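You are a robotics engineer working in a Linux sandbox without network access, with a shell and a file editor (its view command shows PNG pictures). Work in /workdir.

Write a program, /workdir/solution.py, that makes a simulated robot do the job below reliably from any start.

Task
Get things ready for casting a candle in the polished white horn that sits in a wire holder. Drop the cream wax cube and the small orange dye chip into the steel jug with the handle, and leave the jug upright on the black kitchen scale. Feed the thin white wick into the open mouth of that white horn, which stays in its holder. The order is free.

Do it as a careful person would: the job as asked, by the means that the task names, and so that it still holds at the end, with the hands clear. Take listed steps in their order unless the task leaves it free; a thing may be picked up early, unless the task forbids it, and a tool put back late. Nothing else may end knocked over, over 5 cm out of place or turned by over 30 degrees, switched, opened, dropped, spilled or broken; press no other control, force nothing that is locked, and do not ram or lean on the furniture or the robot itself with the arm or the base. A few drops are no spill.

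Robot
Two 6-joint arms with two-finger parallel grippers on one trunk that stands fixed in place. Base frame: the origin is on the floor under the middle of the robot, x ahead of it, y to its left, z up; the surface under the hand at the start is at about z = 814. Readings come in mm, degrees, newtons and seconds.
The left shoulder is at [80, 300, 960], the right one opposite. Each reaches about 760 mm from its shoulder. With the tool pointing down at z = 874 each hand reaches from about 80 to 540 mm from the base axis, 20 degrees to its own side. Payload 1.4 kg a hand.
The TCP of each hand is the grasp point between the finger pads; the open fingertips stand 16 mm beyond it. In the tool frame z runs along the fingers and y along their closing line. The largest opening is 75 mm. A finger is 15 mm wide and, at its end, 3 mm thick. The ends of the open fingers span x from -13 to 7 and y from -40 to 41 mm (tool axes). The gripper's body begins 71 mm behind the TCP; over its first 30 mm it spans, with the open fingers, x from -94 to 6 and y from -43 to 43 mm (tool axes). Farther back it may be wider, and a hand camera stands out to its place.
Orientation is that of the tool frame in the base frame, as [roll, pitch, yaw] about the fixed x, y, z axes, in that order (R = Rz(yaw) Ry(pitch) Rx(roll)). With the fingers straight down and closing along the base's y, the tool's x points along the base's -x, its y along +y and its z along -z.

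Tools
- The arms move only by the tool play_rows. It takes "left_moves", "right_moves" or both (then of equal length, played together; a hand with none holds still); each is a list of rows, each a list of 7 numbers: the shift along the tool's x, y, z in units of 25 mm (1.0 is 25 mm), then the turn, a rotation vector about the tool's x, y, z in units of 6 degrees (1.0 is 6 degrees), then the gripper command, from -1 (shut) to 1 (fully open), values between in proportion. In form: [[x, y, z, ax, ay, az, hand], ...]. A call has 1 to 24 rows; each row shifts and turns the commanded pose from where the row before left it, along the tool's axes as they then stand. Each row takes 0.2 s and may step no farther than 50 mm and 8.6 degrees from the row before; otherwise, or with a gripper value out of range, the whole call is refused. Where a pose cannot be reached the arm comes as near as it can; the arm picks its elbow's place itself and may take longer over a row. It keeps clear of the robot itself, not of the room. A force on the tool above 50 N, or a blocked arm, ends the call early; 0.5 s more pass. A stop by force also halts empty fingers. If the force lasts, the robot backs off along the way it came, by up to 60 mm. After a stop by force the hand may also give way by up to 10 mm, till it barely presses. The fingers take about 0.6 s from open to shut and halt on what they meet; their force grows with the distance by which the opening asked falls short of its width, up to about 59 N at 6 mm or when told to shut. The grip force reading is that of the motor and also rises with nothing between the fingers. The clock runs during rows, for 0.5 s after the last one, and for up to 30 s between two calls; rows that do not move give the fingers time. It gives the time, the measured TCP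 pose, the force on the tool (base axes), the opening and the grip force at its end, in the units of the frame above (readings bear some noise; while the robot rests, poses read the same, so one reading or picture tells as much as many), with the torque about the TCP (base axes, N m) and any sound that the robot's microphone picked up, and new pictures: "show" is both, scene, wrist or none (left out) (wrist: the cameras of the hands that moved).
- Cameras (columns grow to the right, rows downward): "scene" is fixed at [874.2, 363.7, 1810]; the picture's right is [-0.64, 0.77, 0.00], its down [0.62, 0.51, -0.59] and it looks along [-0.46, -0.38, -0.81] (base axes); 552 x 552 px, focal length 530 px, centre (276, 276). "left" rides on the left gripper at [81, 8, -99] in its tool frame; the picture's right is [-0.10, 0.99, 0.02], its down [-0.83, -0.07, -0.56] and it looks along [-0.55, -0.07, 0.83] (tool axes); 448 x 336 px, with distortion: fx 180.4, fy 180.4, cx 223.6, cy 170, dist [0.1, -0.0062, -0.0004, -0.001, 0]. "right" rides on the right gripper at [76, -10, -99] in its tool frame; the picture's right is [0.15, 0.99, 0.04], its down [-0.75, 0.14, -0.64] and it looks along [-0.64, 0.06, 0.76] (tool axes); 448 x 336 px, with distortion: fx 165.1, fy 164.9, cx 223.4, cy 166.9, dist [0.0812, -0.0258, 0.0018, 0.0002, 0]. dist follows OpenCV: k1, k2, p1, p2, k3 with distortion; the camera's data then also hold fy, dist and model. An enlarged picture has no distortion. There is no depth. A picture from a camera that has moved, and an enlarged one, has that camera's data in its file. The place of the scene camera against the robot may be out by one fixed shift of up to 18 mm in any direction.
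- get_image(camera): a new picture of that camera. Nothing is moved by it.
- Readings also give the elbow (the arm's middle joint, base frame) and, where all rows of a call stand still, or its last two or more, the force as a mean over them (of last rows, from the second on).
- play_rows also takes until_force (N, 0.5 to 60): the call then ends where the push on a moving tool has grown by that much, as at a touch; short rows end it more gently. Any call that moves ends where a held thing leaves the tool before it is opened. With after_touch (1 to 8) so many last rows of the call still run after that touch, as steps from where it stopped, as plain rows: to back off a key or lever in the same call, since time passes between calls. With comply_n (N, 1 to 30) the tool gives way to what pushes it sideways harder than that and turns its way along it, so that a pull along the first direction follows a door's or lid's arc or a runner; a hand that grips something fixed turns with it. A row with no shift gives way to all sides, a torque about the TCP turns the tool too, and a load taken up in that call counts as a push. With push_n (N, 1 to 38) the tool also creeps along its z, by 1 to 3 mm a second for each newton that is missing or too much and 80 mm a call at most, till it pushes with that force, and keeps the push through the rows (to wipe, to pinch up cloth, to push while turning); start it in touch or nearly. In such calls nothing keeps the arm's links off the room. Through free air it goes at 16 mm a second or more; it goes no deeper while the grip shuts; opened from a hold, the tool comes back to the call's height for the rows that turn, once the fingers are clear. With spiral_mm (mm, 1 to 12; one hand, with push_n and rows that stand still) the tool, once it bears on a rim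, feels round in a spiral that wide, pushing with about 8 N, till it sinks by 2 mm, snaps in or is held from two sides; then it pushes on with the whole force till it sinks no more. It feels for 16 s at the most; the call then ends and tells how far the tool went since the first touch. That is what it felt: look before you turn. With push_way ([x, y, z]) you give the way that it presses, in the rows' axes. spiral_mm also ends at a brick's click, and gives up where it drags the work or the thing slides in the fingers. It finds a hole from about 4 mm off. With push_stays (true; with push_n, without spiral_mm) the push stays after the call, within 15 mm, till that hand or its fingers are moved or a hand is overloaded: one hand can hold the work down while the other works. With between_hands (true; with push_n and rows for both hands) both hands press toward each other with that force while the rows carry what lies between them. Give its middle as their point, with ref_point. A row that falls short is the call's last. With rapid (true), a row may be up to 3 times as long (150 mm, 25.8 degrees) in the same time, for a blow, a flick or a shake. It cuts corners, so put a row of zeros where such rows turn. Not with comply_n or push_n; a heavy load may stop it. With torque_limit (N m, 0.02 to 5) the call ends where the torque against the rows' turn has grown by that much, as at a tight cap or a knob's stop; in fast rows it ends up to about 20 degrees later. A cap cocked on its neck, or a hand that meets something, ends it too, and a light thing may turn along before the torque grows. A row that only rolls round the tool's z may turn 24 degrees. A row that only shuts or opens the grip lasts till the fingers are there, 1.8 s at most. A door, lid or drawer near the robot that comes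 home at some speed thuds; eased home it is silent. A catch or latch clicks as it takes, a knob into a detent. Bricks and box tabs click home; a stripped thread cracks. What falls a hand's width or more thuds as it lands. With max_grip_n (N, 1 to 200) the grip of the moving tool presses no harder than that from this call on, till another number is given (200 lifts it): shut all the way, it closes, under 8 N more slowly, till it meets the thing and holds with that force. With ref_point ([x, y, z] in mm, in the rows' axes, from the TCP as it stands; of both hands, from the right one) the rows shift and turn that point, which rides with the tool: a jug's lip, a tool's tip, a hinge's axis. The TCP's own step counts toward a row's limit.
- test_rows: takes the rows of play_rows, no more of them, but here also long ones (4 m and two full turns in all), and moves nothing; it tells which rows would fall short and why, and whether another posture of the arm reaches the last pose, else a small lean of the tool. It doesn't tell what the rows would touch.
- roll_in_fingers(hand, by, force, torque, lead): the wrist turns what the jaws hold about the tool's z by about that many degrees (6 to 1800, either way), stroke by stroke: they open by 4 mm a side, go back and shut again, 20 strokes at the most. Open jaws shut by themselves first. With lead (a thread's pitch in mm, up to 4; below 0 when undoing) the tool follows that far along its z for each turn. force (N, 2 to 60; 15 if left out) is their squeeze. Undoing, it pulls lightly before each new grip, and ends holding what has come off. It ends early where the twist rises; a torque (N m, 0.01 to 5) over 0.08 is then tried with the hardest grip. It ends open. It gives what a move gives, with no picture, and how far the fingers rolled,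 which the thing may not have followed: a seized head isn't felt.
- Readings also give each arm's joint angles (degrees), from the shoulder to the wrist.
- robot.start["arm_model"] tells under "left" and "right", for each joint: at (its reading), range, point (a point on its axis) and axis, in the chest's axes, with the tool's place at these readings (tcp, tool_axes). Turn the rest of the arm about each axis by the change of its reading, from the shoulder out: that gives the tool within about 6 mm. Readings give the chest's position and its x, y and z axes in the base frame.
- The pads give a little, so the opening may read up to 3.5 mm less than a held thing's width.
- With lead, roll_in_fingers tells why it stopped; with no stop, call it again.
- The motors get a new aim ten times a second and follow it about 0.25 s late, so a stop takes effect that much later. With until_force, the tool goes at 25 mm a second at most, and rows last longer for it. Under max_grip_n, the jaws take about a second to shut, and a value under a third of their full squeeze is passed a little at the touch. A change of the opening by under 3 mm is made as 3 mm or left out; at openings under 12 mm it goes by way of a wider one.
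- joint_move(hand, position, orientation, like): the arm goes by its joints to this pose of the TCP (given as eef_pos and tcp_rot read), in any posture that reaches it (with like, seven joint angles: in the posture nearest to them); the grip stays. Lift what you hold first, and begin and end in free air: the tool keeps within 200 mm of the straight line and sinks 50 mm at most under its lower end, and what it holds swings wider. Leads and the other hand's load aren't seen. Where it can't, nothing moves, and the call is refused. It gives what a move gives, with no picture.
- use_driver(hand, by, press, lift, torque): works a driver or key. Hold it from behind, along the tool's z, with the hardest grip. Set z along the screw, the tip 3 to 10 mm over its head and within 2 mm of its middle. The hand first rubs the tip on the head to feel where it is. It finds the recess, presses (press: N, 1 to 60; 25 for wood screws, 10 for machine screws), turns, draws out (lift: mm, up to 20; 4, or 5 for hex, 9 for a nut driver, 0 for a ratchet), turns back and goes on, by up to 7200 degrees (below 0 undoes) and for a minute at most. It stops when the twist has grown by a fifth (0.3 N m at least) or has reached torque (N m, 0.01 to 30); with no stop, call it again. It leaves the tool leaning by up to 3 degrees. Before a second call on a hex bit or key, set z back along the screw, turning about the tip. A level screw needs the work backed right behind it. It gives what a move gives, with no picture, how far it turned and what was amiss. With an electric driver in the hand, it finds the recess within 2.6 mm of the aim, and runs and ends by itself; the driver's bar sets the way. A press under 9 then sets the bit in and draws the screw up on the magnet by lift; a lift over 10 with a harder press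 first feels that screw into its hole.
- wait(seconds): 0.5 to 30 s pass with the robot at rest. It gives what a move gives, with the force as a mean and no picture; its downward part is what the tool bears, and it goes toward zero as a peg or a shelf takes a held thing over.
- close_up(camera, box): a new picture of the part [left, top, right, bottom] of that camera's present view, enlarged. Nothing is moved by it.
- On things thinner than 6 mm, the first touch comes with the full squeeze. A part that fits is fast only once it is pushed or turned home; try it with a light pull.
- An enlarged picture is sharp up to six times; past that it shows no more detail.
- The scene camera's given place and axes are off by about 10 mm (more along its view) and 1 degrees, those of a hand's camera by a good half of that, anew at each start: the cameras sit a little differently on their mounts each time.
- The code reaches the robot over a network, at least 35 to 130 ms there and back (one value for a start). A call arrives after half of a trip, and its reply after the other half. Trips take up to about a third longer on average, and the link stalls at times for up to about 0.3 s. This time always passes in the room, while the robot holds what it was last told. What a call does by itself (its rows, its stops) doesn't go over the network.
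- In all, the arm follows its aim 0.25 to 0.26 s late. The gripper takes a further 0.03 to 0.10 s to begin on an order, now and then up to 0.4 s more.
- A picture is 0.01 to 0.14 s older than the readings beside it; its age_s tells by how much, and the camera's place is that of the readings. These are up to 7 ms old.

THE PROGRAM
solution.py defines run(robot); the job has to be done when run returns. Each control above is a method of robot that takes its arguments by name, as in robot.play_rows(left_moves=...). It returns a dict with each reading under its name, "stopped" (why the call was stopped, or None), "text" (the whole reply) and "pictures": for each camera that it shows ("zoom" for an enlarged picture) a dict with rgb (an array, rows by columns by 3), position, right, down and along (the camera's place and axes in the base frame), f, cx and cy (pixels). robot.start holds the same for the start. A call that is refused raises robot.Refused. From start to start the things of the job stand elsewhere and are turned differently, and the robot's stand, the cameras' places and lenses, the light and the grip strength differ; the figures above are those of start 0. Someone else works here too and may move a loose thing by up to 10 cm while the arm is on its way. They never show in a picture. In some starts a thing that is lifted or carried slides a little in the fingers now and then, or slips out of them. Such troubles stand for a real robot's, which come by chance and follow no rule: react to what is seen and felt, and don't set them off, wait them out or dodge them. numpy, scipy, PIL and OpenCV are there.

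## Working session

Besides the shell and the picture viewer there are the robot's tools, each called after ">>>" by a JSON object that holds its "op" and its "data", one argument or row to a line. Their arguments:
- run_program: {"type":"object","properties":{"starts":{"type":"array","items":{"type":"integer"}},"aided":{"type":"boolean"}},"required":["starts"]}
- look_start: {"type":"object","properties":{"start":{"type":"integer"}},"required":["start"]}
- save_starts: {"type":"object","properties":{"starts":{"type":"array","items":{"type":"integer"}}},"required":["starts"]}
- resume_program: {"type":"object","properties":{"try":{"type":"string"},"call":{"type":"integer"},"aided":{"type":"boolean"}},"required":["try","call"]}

Start 0 reads:
time_s: 0.0
left_eef_pos: [495.7, 302.1, 883.8]
left_tcp_rot: [-179.8, -0.4, 180.0]
left_ft_force: [0.3, 1.1, -0.2]
left_moment: [-0.01, 0.02, -0.01]
left_opening: 75.0
left_finger_force: 0.0
left_joint angles: [-0.3, 52.4, 0.0, 50.8, 77.2, 89.8, -0.3]
left_elbow: [289.0, 301.0, 1121.0]
right_eef_pos: [397.0, -302.5, 884.0]
right_tcp_rot: [-179.7, 0.0, -180.0]
right_ft_force: [0.9, 0.0, -0.6]
right_moment: [-0.03, 0.01, -0.04]
right_opening: 75.0
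right_finger_force: 0.0
right_joint angles: [-0.3, 26.8, 0.0, 93.4, 59.8, 90.3, -0.2]
right_elbow: [199.0, -301.1, 1195.8]
chest position: [0.2, 0.1, 960.0]
chest axes: [[1.0, 0.0, 0.0], [0.0, 1.0, 0.0], [0.0, 0.0, 1.0]]
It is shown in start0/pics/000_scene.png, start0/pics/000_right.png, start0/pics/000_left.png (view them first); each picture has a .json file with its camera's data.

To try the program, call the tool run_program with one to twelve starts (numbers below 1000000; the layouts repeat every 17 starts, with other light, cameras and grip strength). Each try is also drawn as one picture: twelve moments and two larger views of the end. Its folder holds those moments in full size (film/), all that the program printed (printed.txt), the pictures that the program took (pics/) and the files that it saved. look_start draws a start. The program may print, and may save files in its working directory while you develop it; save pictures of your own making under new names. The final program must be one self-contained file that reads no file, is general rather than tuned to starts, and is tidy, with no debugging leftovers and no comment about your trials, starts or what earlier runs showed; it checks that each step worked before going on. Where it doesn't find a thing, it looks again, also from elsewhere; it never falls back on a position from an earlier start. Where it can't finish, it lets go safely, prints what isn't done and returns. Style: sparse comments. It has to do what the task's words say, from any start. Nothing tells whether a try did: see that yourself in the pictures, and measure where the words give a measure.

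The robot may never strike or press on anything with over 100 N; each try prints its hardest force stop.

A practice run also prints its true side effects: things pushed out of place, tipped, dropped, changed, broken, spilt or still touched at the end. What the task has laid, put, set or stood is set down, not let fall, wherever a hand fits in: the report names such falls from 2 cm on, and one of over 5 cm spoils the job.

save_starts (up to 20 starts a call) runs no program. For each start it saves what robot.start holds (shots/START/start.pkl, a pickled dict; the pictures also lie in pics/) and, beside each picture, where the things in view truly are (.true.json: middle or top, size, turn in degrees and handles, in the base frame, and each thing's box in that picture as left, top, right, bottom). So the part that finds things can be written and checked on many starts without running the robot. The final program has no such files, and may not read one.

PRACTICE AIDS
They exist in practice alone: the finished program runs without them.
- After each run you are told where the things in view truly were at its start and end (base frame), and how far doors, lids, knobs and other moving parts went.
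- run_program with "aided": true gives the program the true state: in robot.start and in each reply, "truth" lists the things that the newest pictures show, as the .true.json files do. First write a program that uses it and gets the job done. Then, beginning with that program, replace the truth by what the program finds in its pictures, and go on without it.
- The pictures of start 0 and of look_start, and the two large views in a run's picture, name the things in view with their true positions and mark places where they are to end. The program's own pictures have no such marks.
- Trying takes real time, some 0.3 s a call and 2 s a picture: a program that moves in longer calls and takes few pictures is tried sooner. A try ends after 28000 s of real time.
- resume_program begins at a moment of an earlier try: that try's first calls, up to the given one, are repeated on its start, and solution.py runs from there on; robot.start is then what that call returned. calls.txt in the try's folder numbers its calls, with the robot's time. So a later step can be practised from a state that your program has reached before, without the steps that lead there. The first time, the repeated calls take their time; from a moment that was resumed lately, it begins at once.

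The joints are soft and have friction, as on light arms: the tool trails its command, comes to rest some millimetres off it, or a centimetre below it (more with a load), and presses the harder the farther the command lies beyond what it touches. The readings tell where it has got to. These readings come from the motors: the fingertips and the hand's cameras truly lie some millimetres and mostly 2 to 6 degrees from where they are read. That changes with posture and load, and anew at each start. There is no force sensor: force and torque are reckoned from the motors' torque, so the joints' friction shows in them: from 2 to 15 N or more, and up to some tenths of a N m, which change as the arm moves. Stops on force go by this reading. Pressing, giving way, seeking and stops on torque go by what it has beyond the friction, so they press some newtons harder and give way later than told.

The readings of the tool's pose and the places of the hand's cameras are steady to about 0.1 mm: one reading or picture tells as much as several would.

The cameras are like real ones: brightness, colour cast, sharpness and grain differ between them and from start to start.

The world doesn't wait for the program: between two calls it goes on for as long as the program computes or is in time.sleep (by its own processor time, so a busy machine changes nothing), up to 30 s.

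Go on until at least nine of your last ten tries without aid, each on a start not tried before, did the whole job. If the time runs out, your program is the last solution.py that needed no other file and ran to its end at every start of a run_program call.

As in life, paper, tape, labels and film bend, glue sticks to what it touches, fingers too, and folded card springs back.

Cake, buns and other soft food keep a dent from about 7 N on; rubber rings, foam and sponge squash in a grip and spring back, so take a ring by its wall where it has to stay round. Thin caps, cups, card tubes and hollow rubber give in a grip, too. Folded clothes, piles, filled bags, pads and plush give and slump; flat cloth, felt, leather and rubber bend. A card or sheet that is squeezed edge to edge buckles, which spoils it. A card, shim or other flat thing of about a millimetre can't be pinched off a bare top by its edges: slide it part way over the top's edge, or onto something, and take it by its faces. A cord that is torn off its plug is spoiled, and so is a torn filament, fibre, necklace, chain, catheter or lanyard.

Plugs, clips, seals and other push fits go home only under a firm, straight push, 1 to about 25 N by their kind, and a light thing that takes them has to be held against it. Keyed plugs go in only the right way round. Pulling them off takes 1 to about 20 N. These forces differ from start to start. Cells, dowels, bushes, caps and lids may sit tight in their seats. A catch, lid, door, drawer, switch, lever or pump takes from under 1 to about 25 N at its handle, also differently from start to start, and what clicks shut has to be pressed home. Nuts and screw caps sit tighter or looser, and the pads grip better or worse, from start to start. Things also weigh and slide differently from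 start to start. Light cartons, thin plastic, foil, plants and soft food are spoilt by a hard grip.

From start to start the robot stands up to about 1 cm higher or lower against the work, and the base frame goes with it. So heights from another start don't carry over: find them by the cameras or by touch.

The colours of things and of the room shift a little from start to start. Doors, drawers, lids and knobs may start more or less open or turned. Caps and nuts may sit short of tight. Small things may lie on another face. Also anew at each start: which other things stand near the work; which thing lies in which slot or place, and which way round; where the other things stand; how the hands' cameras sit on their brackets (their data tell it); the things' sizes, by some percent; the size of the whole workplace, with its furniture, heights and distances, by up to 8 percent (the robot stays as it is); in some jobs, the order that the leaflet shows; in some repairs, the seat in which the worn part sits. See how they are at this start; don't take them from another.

```bash
cd /workdir && ls -laR . | head -50 && cat start0/pics/*.json; nproc; free -g; python3 -c "import cv2,scipy,numpy;print(cv2.__version__,scipy.__version__,numpy.__version__)"; pip list 2>/dev/null
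```

```text
.:
total 16
drwxr-xr-x  4 agent agent 4096 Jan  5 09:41 .
drwxr-xr-x 22 root  root  4096 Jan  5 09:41 ..
drwxr-xr-x  2 agent agent 4096 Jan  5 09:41 pics
drwxr-xr-x  3 agent agent 4096 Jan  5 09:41 start0

./pics:
total 8
drwxr-xr-x 2 agent agent 4096 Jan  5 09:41 .
drwxr-xr-x 4 agent agent 4096 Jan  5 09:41 ..

./start0:
total 12
drwxr-xr-x 3 agent agent 4096 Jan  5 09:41 .
drwxr-xr-x 4 agent agent 4096 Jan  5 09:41 ..
drwxr-xr-x 2 agent agent 4096 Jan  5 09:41 pics

./start0/pics:
total 944
drwxr-xr-x 2 agent agent   4096 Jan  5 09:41 .
drwxr-xr-x 3 agent agent   4096 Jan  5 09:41 ..
-rw-r--r-- 1 agent agent    273 Jan  1  1970 000_left.json
-rw-r--r-- 1 agent agent 202219 Jan  1  1970 000_left.png
-rw-r--r-- 1 agent agent    275 Jan  1  1970 000_right.json
-rw-r--r-- 1 agent agent 201481 Jan  1  1970 000_right.png
-rw-r--r-- 1 agent agent    194 Jan  1  1970 000_scene.json
-rw-r--r-- 1 agent agent 534550 Jan  1  1970 000_scene.png
{"position": [415.9, 310.1, 983.5], "right": [0.1019, 0.9945, -0.0238], "down": [0.8322, -0.0721, 0.5499], "along": [0.5452, -0.0758, -0.8349], "f": 180.4, "cx": 223.6, "cy": 170.0, "fy": 180.4, "dist": [0.1, -0.0062, -0.0004, -0.001, 0], "model": "radial", "age_s": 0.028}{"position": [322.1, -312.3, 983.0], "right": [-0.1474, 0.9879, -0.0469], "down": [0.7538, 0.1429, 0.6413], "along": [0.6403, 0.0591, -0.7659], "f": 165.1, "cx": 223.4, "cy": 166.9, "fy": 164.9, "dist": [0.0812, -0.0258, 0.0018, 0.0002, 0], "model": "radial", "age_s": 0.022}{"position": [874.2, 363.7, 1810.0], "right": [-0.6376, 0.7704, 0.0], "down": [0.6217, 0.5145, -0.5906], "along": [-0.455, -0.3766, -0.807], "f": 529.8, "cx": 276.0, "cy": 276.0, "age_s": 0.041}2
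               total        used        free      shared  buff/cache   available
Mem:               3           0           3           0           0           3
Swap:              0           0           0
4.12.0 1.16.1 2.3.5
```

View /workdir/start0/pics/000_scene.png

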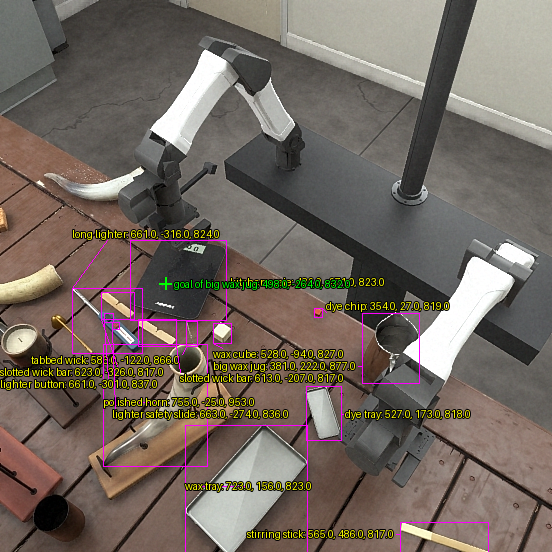

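View /workdir/start0/pics/000_right.png

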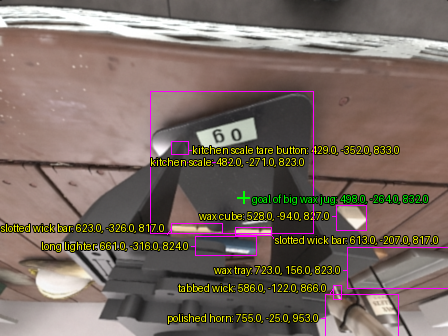

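View /workdir/start0/pics/000_left.png

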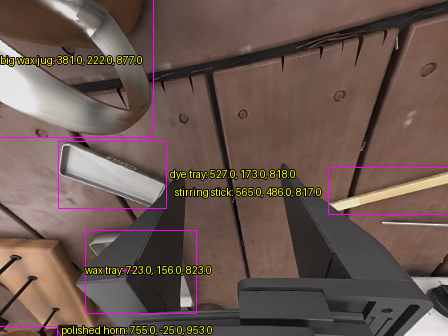

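>>> {"op": "save_starts", "data": {
  "starts": [0,1,2,3,4,5,6,7,8,9,10,11,12,13,14,15,16,17,18,19]
}}

```text
shots/0: start.pkl, pics/000_scene.true.json, pics/000_right.true.json, pics/000_left.true.json
shots/1: start.pkl, pics/000_scene.true.json, pics/000_right.true.json, pics/000_left.true.json
shots/2: start.pkl, pics/000_scene.true.json, pics/000_right.true.json, pics/000_left.true.json
shots/3: start.pkl, pics/000_scene.true.json, pics/000_right.true.json, pics/000_left.true.json
shots/4: start.pkl, pics/000_scene.true.json, pics/000_right.true.json, pics/000_left.true.json
shots/5: start.pkl, pics/000_scene.true.json, pics/000_right.true.json, pics/000_left.true.json
shots/6: start.pkl, pics/000_scene.true.json, pics/000_right.true.json, pics/000_left.true.json
shots/7: start.pkl, pics/000_scene.true.json, pics/000_right.true.json, pics/000_left.true.json
shots/8: start.pkl, pics/000_scene.true.json, pics/000_right.true.json, pics/000_left.true.json
shots/9: start.pkl, pics/000_scene.true.json, pics/000_right.true.json, pics/000_left.true.json
shots/10: start.pkl, pics/000_scene.true.json, pics/000_right.true.json, pics/000_left.true.json
shots/11: start.pkl, pics/000_scene.true.json, pics/000_right.true.json, pics/000_left.true.json
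shots/12: start.pkl, pics/000_scene.true.json, pics/000_right.true.json, pics/000_left.true.json
shots/13: start.pkl, pics/000_scene.true.json, pics/000_right.true.json, pics/000_left.true.json
shots/14: start.pkl, pics/000_scene.true.json, pics/000_right.true.json, pics/000_left.true.json
shots/15: start.pkl, pics/000_scene.true.json, pics/000_right.true.json, pics/000_left.true.json
shots/16: start.pkl, pics/000_scene.true.json, pics/000_right.true.json, pics/000_left.true.json
shots/17: start.pkl, pics/000_scene.true.json, pics/000_right.true.json, pics/000_left.true.json
shots/18: start.pkl, pics/000_scene.true.json, pics/000_right.true.json, pics/000_left.true.json
shots/19: start.pkl, pics/000_scene.true.json, pics/000_right.true.json, pics/000_left.true.json
```

```bash
cd /workdir && mkdir -p dev && cat > dev/summ.py <<'E'
import json,pickle,sys
import numpy as np
for s in range(int(sys.argv[1]),int(sys.argv[2])):
    T={}
    for c in ['scene','left','right']:
        for t in json.load(open(f'shots/{s}/pics/000_{c}.true.json'))['things']:
            T.setdefault(t['name'],t)
    d=pickle.load(open(f'shots/{s}/start.pkl','rb'))
    print('==',s,d['left_eef_pos'],d['right_eef_pos'],d['pictures']['scene']['position'],d['pictures']['scene']['f'],d['chest position'])
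    for n in ['wax cube','dye chip','big wax jug','kitchen scale pan','kitchen scale','tabbed wick','polished horn']:
        t=T.get(n)
        if t is None: print('   ',n,'NONE');continue
        print('   ',n,t.get('centre',t.get('top')),t['size'],t['yaw'],t.get('tilt'),t.get('foot_top_z'),t.get('handles',''))
E
python3 dev/summ.py 0 20; python3 -c "
import pkgutil
print([m.name for m in pkgutil.iter_modules() if 'site-packages' in str(m.module_finder.path)])"
python3 -c "
import cv2,numpy as np,pickle
for k in range(5):
    ims=[pickle.load(open(f'shots/{s}/start.pkl','rb'))['pictures']['scene']['rgb'][...,::-1] for s in range(4*k,4*k+4)]
    ims=[cv2.resize(i,None,fx=1.5,fy=1.5,interpolation=cv2.INTER_CUBIC) for i in ims]
    cv2.imwrite(f'dev/m{k}.png',np.vstack([np.hstack(ims[:2]),np.hstack(ims[2:])]))
"
```

```text
== 0 [495.7, 302.1, 883.8] [397.0, -302.5, 884.0] [ 874.2  363.7 1810. ] 529.8 [0.2, 0.1, 960.0]
    wax cube [528.0, -94.0, 827.0] [29.0, 29.0, 25.0] 95.0 0 [814.0, 839.0] 
    dye chip [354.0, 27.0, 819.0] [14.0, 14.0, 10.0] -167.0 0 [814.0, 824.0] 
    big wax jug [381.0, 222.0, 877.0] [143.0, 98.0, 126.0] 32.0 0 [814.0, 940.0] [[440.0, 259.0, 895.0]]
    kitchen scale pan [498.0, -264.0, 832.0] [139.0, 134.0] -66.0 None None 
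    kitchen scale [482.0, -271.0, 823.0] [162.0, 210.0, 17.0] -66.0 0 [814.0, 832.0] 
    tabbed wick [586.0, -122.0, 866.0] [14.0, 14.0, 103.0] -102.0 0 [814.0, 917.0] 
    polished horn [755.0, -25.0, 953.0] [223.0, 55.0, 182.0] -14.0 1 [861.0, 1045.0] 
== 1 [308.8, 299.0, 885.0] [397.4, -297.5, 884.2] [ 549.8 -763.5 1643.9] 570.5 [-0.0, -0.1, 960.0]
    wax cube [475.0, -39.0, 847.0] [29.0, 29.0, 25.0] -13.0 0 [834.0, 859.0] 
    dye chip [514.0, 41.0, 839.0] [15.0, 15.0, 10.0] -120.0 0 [834.0, 844.0] 
    big wax jug [395.0, 144.0, 898.0] [146.0, 100.0, 128.0] 136.0 0 [834.0, 963.0] [[344.0, 193.0, 916.0]]
    kitchen scale pan [402.0, -294.0, 852.0] [142.0, 136.0] -105.0 None None 
    kitchen scale [385.0, -289.0, 843.0] [165.0, 214.0, 18.0] -105.0 0 [834.0, 852.0] 
    tabbed wick [541.0, -162.0, 887.0] [15.0, 14.0, 105.0] -101.0 0 [834.0, 939.0] 
    polished horn [746.0, -120.0, 975.0] [227.0, 56.0, 186.0] -16.0 1 [881.0, 1069.0] 
== 2 [393.3, 301.5, 892.7] [397.9, -302.8, 884.3] [ 874.3  525.6 1549.1] 626.9 [0.1, -0.1, 960.1]
    wax cube [480.0, 32.0, 806.0] [28.0, 28.0, 24.0] 11.0 0 [794.0, 818.0] 
    dye chip [380.0, 43.0, 798.0] [14.0, 14.0, 9.0] -122.0 0 [794.0, 803.0] 
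    big wax jug [406.0, 165.0, 855.0] [140.0, 96.0, 123.0] -52.0 0 [794.0, 917.0] [[448.0, 111.0, 872.0]]
    kitchen scale pan [435.0, -207.0, 810.0] [136.0, 130.0] -108.0 None None 
    kitchen scale [419.0, -202.0, 802.0] [158.0, 205.0, 17.0] -108.0 0 [794.0, 810.0] 
    tabbed wick [541.0, -120.0, 844.0] [14.0, 13.0, 101.0] -104.0 0 [794.0, 894.0] 
    polished horn [710.0, -55.0, 929.0] [218.0, 54.0, 178.0] -18.0 1 [839.0, 1019.0] 
== 3 [398.6, 303.4, 892.1] [401.2, -300.7, 889.5] [ 846.6 -522.4 1672.1] 568.3 [-0.0, 0.0, 960.1]
    wax cube [456.0, 29.0, 822.0] [28.0, 28.0, 25.0] 132.0 0 [809.0, 834.0] 
    dye chip [417.0, -78.0, 814.0] [14.0, 14.0, 9.0] -69.0 0 [809.0, 819.0] 
    big wax jug [485.0, 202.0, 872.0] [142.0, 97.0, 125.0] 120.0 0 [809.0, 934.0] [[450.0, 261.0, 889.0]]
    kitchen scale pan [441.0, -218.0, 826.0] [138.0, 132.0] -113.0 None None 
    kitchen scale [425.0, -211.0, 818.0] [161.0, 208.0, 17.0] -113.0 0 [809.0, 826.0] 
    tabbed wick [583.0, -91.0, 860.0] [14.0, 13.0, 102.0] -112.0 0 [809.0, 912.0] 
    polished horn [780.0, -58.0, 946.0] [221.0, 55.0, 181.0] -20.0 1 [855.0, 1038.0] 
== 4 [394.2, 299.0, 887.9] [398.5, -299.4, 883.9] [ 966.4  281.5 1641. ] 622.1 [0.2, 0.0, 960.2]
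    wax cube [316.0, 60.0, 804.0] [28.0, 28.0, 24.0] -157.0 0 [792.0, 816.0] 
    dye chip [387.0, -34.0, 796.0] [14.0, 14.0, 9.0] -10.0 0 [792.0, 801.0] 
    big wax jug [411.0, 139.0, 853.0] [139.0, 95.0, 122.0] 112.0 0 [791.0, 914.0] [[385.0, 202.0, 869.0]]
    kitchen scale pan [452.0, -161.0, 808.0] [135.0, 130.0] -65.0 None None 
    kitchen scale [437.0, -168.0, 800.0] [157.0, 204.0, 17.0] -65.0 0 [792.0, 808.0] 
    tabbed wick [573.0, -42.0, 841.0] [14.0, 13.0, 100.0] -98.0 0 [792.0, 891.0] 
    polished horn [727.0, 61.0, 926.0] [216.0, 53.0, 177.0] 12.0 1 [836.0, 1015.0] 
== 5 [497.0, 301.3, 855.5] [397.0, -303.0, 884.3] [ 840.7 -605.  1523.3] 573.7 [-0.1, 0.2, 960.0]
    wax cube [407.0, 34.0, 790.0] [28.0, 28.0, 24.0] -170.0 0 [778.0, 802.0] 
    dye chip [443.0, 209.0, 782.0] [14.0, 14.0, 9.0] -175.0 0 [778.0, 787.0] 
    big wax jug [357.0, 267.0, 839.0] [139.0, 95.0, 122.0] -151.0 0 [778.0, 899.0] [[298.0, 234.0, 855.0]]
    kitchen scale pan [483.0, -78.0, 794.0] [135.0, 129.0] -84.0 None None 
    kitchen scale [467.0, -80.0, 786.0] [157.0, 203.0, 17.0] -84.0 0 [778.0, 794.0] 
    tabbed wick [584.0, 18.0, 827.0] [14.0, 13.0, 100.0] -82.0 0 [778.0, 877.0] 
    polished horn [742.0, 103.0, 911.0] [216.0, 53.0, 176.0] 22.0 1 [822.0, 1001.0] 
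== 6 [499.0, 301.1, 891.2] [397.0, -297.4, 884.1] [ 807.4 -421.6 1727.2] 545.3 [0.1, 0.0, 959.9]
    wax cube [327.0, 52.0, 832.0] [29.0, 29.0, 25.0] -39.0 0 [819.0, 844.0] 
    dye chip [548.0, 71.0, 824.0] [14.0, 14.0, 10.0] 115.0 0 [819.0, 829.0] 
    big wax jug [389.0, 206.0, 883.0] [144.0, 99.0, 127.0] -8.0 0 [819.0, 946.0] [[459.0, 196.0, 900.0]]
    kitchen scale pan [438.0, -173.0, 837.0] [140.0, 135.0] -99.0 None None 
    kitchen scale [421.0, -170.0, 828.0] [164.0, 212.0, 17.0] -99.0 0 [819.0, 837.0] 
    tabbed wick [586.0, -28.0, 871.0] [14.0, 14.0, 104.0] -104.0 0 [819.0, 923.0] 
    polished horn [734.0, 56.0, 959.0] [225.0, 56.0, 184.0] -9.0 1 [866.0, 1052.0] 
== 7 [398.1, 301.2, 886.4] [393.8, -303.0, 885.0] [ 855.3 -569.3 1581.1] 543.8 [0.1, 0.1, 960.1]
    wax cube [420.0, -21.0, 812.0] [29.0, 29.0, 25.0] -68.0 0 [800.0, 824.0] 
    dye chip [544.0, 92.0, 804.0] [14.0, 14.0, 10.0] 135.0 0 [800.0, 809.0] 
    big wax jug [483.0, 286.0, 863.0] [143.0, 98.0, 126.0] 151.0 0 [800.0, 925.0] [[422.0, 320.0, 880.0]]
    kitchen scale pan [537.0, -118.0, 817.0] [139.0, 133.0] -79.0 None None 
    kitchen scale [521.0, -122.0, 808.0] [162.0, 209.0, 17.0] -79.0 0 [800.0, 817.0] 
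    tabbed wick [651.0, -20.0, 851.0] [14.0, 14.0, 103.0] -104.0 0 [800.0, 903.0] 
    polished horn [817.0, 11.0, 938.0] [222.0, 55.0, 182.0] 6.0 1 [846.0, 1030.0] 
== 8 [307.6, 303.0, 885.1] [397.3, -300.9, 884.1] [1025.3   17.2 1744.6] 582.0 [0.2, -0.0, 960.0]
    wax cube [370.0, -62.0, 831.0] [29.0, 29.0, 25.0] -24.0 0 [819.0, 843.0] 
    dye chip [483.0, -28.0, 823.0] [14.0, 14.0, 10.0] -12.0 0 [819.0, 828.0] 
    big wax jug [474.0, 279.0, 881.0] [143.0, 98.0, 126.0] -68.0 0 [819.0, 944.0] [[500.0, 215.0, 899.0]]
    kitchen scale pan [449.0, -205.0, 836.0] [139.0, 133.0] -97.0 None None 
    kitchen scale [432.0, -203.0, 827.0] [162.0, 209.0, 17.0] -97.0 0 [819.0, 836.0] 
    tabbed wick [570.0, -59.0, 870.0] [14.0, 14.0, 103.0] -92.0 0 [819.0, 921.0] 
    polished horn [773.0, 29.0, 957.0] [222.0, 55.0, 182.0] -4.0 1 [865.0, 1048.0] 
== 9 [397.9, 299.4, 887.0] [396.8, -299.3, 884.1] [  429.5 -1020.   1648.9] 582.4 [-0.0, -0.2, 960.0]
    wax cube [529.0, -270.0, 798.0] [28.0, 28.0, 24.0] -150.0 0 [786.0, 810.0] 
    dye chip [534.0, -218.0, 791.0] [14.0, 14.0, 9.0] 137.0 0 [786.0, 796.0] 
    big wax jug [653.0, -99.0, 847.0] [138.0, 95.0, 122.0] 60.0 0 [786.0, 908.0] [[687.0, -40.0, 864.0]]
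    kitchen scale pan [452.0, -434.0, 803.0] [135.0, 129.0] -112.0 None None 
    kitchen scale [437.0, -428.0, 795.0] [157.0, 203.0, 17.0] -112.0 0 [786.0, 803.0] 
    tabbed wick [607.0, -405.0, 836.0] [14.0, 13.0, 100.0] -130.0 0 [786.0, 886.0] 
    polished horn [793.0, -470.0, 920.0] [215.0, 53.0, 176.0] -22.0 1 [831.0, 1009.0] 
== 10 [302.4, 302.3, 887.8] [396.5, -303.5, 884.1] [ 911.3  562.9 1637. ] 550.6 [-0.2, 0.0, 959.9]
    wax cube [508.0, 1.0, 816.0] [28.0, 28.0, 25.0] -99.0 0 [803.0, 828.0] 
    dye chip [353.0, 79.0, 808.0] [14.0, 14.0, 9.0] 170.0 0 [803.0, 813.0] 
    big wax jug [412.0, 298.0, 866.0] [142.0, 97.0, 125.0] -147.0 0 [803.0, 928.0] [[354.0, 260.0, 883.0]]
    kitchen scale pan [445.0, -186.0, 820.0] [138.0, 133.0] -80.0 None None 
    kitchen scale [428.0, -189.0, 812.0] [161.0, 208.0, 17.0] -80.0 0 [803.0, 820.0] 
    tabbed wick [578.0, -64.0, 854.0] [14.0, 14.0, 102.0] -95.0 0 [803.0, 906.0] 
    polished horn [740.0, 13.0, 941.0] [221.0, 55.0, 181.0] 22.0 1 [849.0, 1032.0] 
== 11 [498.5, 300.3, 885.1] [397.2, -300.5, 884.4] [ 949.4 -367.4 1650.2] 655.4 [-0.0, 0.1, 960.1]
    wax cube [471.0, 41.0, 819.0] [29.0, 29.0, 25.0] 21.0 0 [806.0, 831.0] 
    dye chip [420.0, 132.0, 811.0] [14.0, 14.0, 10.0] 52.0 0 [806.0, 816.0] 
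    big wax jug [372.0, 222.0, 869.0] [143.0, 98.0, 125.0] 124.0 0 [806.0, 932.0] [[334.0, 280.0, 886.0]]
    kitchen scale pan [445.0, -138.0, 823.0] [139.0, 133.0] -86.0 None None 
    kitchen scale [428.0, -139.0, 815.0] [162.0, 209.0, 17.0] -86.0 0 [806.0, 823.0] 
    tabbed wick [558.0, -23.0, 858.0] [14.0, 14.0, 103.0] -81.0 0 [806.0, 909.0] 
    polished horn [704.0, 78.0, 944.0] [222.0, 55.0, 181.0] -8.0 1 [852.0, 1036.0] 
== 12 [398.2, 299.9, 885.4] [396.7, -301.7, 884.0] [1050.2 -455.6 2022.4] 758.3 [-0.0, 0.0, 960.0]
    wax cube [396.0, 38.0, 820.0] [28.0, 28.0, 25.0] 107.0 0 [808.0, 832.0] 
    dye chip [586.0, -41.0, 812.0] [14.0, 14.0, 9.0] -60.0 0 [808.0, 817.0] 
    big wax jug [524.0, 146.0, 870.0] [142.0, 98.0, 125.0] 99.0 0 [808.0, 933.0] [[514.0, 214.0, 887.0]]
    kitchen scale pan [514.0, -200.0, 825.0] [139.0, 133.0] -90.0 None None 
    kitchen scale [496.0, -200.0, 816.0] [161.0, 209.0, 17.0] -90.0 0 [808.0, 825.0] 
    tabbed wick [619.0, -94.0, 859.0] [14.0, 14.0, 103.0] -82.0 0 [808.0, 910.0] 
    polished horn [796.0, -5.0, 945.0] [222.0, 55.0, 181.0] -9.0 1 [853.0, 1037.0] 
== 13 [393.4, 298.6, 892.6] [396.6, -300.4, 884.0] [ 958.  -250.4 1707.7] 583.3 [0.0, -0.1, 959.9]
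    wax cube [354.0, 30.0, 815.0] [29.0, 29.0, 25.0] -164.0 0 [803.0, 828.0] 
    dye chip [424.0, 55.0, 808.0] [14.0, 14.0, 10.0] 65.0 0 [803.0, 813.0] 
    big wax jug [367.0, 205.0, 866.0] [143.0, 98.0, 126.0] 152.0 0 [803.0, 929.0] [[306.0, 239.0, 883.0]]
    kitchen scale pan [473.0, -161.0, 820.0] [139.0, 134.0] -83.0 None None 
    kitchen scale [456.0, -163.0, 812.0] [162.0, 210.0, 17.0] -83.0 0 [803.0, 820.0] 
    tabbed wick [568.0, -11.0, 855.0] [14.0, 14.0, 103.0] -83.0 0 [803.0, 906.0] 
    polished horn [743.0, 89.0, 941.0] [223.0, 55.0, 182.0] 17.0 1 [849.0, 1034.0] 
== 14 [496.0, 301.5, 883.8] [396.2, -300.8, 884.0] [ 742.  -586.1 1592.1] 521.0 [-0.0, -0.1, 959.9]
    wax cube [445.0, 102.0, 804.0] [28.0, 28.0, 24.0] 70.0 0 [792.0, 816.0] 
    dye chip [484.0, 11.0, 797.0] [14.0, 14.0, 9.0] 163.0 0 [792.0, 801.0] 
    big wax jug [385.0, 268.0, 853.0] [138.0, 95.0, 122.0] 119.0 0 [792.0, 914.0] [[353.0, 328.0, 869.0]]
    kitchen scale pan [457.0, -126.0, 809.0] [135.0, 129.0] -102.0 None None 
    kitchen scale [441.0, -122.0, 800.0] [157.0, 203.0, 17.0] -102.0 0 [792.0, 809.0] 
    tabbed wick [586.0, 29.0, 842.0] [14.0, 13.0, 100.0] -86.0 0 [792.0, 891.0] 
    polished horn [750.0, 127.0, 925.0] [215.0, 53.0, 176.0] 0.0 1 [836.0, 1014.0] 
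== 15 [397.9, 301.5, 885.2] [396.3, -302.9, 884.2] [ -638.5 -1380.8  2147.2] 758.3 [-0.0, -0.1, 960.1]
    wax cube [341.0, 73.0, 805.0] [28.0, 28.0, 25.0] -149.0 0 [793.0, 818.0] 
    dye chip [417.0, -47.0, 798.0] [14.0, 14.0, 9.0] -7.0 0 [793.0, 802.0] 
    big wax jug [435.0, 187.0, 855.0] [141.0, 97.0, 125.0] 131.0 0 [793.0, 918.0] [[389.0, 240.0, 872.0]]
    kitchen scale pan [433.0, -200.0, 810.0] [138.0, 132.0] -110.0 None None 
    kitchen scale [417.0, -194.0, 802.0] [160.0, 208.0, 17.0] -110.0 0 [793.0, 810.0] 
    tabbed wick [545.0, -83.0, 844.0] [14.0, 13.0, 102.0] -91.0 0 [793.0, 895.0] 
    polished horn [736.0, -64.0, 930.0] [220.0, 54.0, 180.0] 8.0 1 [839.0, 1021.0] 
== 16 [498.7, 296.8, 885.0] [397.4, -300.2, 884.4] [ 935.3 -144.  1751.3] 516.4 [-0.0, -0.0, 959.9]
    wax cube [324.0, -81.0, 812.0] [28.0, 28.0, 24.0] -51.0 0 [800.0, 824.0] 
    dye chip [431.0, -62.0, 804.0] [14.0, 14.0, 9.0] -126.0 0 [800.0, 809.0] 
    big wax jug [392.0, 227.0, 861.0] [140.0, 96.0, 123.0] -90.0 0 [800.0, 923.0] [[392.0, 159.0, 878.0]]
    kitchen scale pan [417.0, -214.0, 817.0] [136.0, 131.0] -82.0 None None 
    kitchen scale [400.0, -216.0, 808.0] [159.0, 205.0, 17.0] -82.0 0 [800.0, 817.0] 
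    tabbed wick [556.0, -86.0, 850.0] [14.0, 13.0, 101.0] -78.0 0 [800.0, 901.0] 
    polished horn [707.0, -45.0, 935.0] [218.0, 54.0, 178.0] -13.0 1 [845.0, 1025.0] 
== 17 [496.1, 301.6, 884.4] [397.3, -299.4, 884.3] [ 951.6 -547.1 1660. ] 563.4 [0.0, 0.1, 960.1]
    wax cube [528.0, -94.0, 827.0] [29.0, 29.0, 25.0] 95.0 0 [814.0, 839.0] 
    dye chip [354.0, 27.0, 819.0] [14.0, 14.0, 10.0] -167.0 0 [814.0, 824.0] 
    big wax jug [381.0, 222.0, 877.0] [143.0, 98.0, 126.0] 32.0 0 [814.0, 940.0] [[440.0, 259.0, 895.0]]
    kitchen scale pan [498.0, -264.0, 832.0] [139.0, 134.0] -66.0 None None 
    kitchen scale [482.0, -271.0, 823.0] [162.0, 210.0, 17.0] -66.0 0 [814.0, 832.0] 
    tabbed wick [586.0, -122.0, 866.0] [14.0, 14.0, 103.0] -102.0 0 [814.0, 917.0] 
    polished horn [755.0, -25.0, 953.0] [223.0, 55.0, 182.0] -14.0 1 [861.0, 1045.0] 
== 18 [308.5, 298.5, 885.4] [397.1, -303.0, 884.2] [ 780.2  406.2 1821.8] 498.2 [-0.1, 0.1, 960.0]
    wax cube [475.0, -39.0, 847.0] [29.0, 29.0, 25.0] -13.0 0 [834.0, 859.0] 
    dye chip [514.0, 41.0, 839.0] [15.0, 15.0, 10.0] -120.0 0 [834.0, 844.0] 
    big wax jug [395.0, 144.0, 898.0] [146.0, 100.0, 128.0] 136.0 0 [834.0, 963.0] [[344.0, 193.0, 916.0]]
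    kitchen scale pan [402.0, -294.0, 852.0] [142.0, 136.0] -105.0 None None 
    kitchen scale [385.0, -289.0, 843.0] [165.0, 214.0, 18.0] -105.0 0 [834.0, 852.0] 
    tabbed wick [541.0, -162.0, 887.0] [15.0, 14.0, 105.0] -101.0 0 [834.0, 939.0] 
    polished horn [746.0, -120.0, 975.0] [227.0, 56.0, 186.0] -16.0 1 [881.0, 1069.0] 
== 19 [392.4, 302.9, 890.5] [397.8, -302.9, 884.4] [ 947.7 -271.2 1689.6] 529.3 [0.0, -0.0, 960.1]
    wax cube [480.0, 32.0, 806.0] [28.0, 28.0, 24.0] 11.0 0 [794.0, 818.0] 
    dye chip [380.0, 43.0, 798.0] [14.0, 14.0, 9.0] -122.0 0 [794.0, 803.0] 
    big wax jug [406.0, 165.0, 855.0] [140.0, 96.0, 123.0] -52.0 0 [794.0, 917.0] [[448.0, 111.0, 872.0]]
    kitchen scale pan [435.0, -207.0, 810.0] [136.0, 130.0] -108.0 None None 
    kitchen scale [419.0, -202.0, 802.0] [158.0, 205.0, 17.0] -108.0 0 [794.0, 810.0] 
    tabbed wick [541.0, -120.0, 844.0] [14.0, 13.0, 101.0] -104.0 0 [794.0, 894.0] 
    polished horn [710.0, -55.0, 929.0] [218.0, 54.0, 178.0] -18.0 1 [839.0, 1019.0] 
['OpenGL', 'PIL', 'absl', 'etils', 'fsspec', 'glfw', 'importlib_resources', 'mujoco', 'numpy', 'scipy', 'typing_extensions', 'zipp']
```

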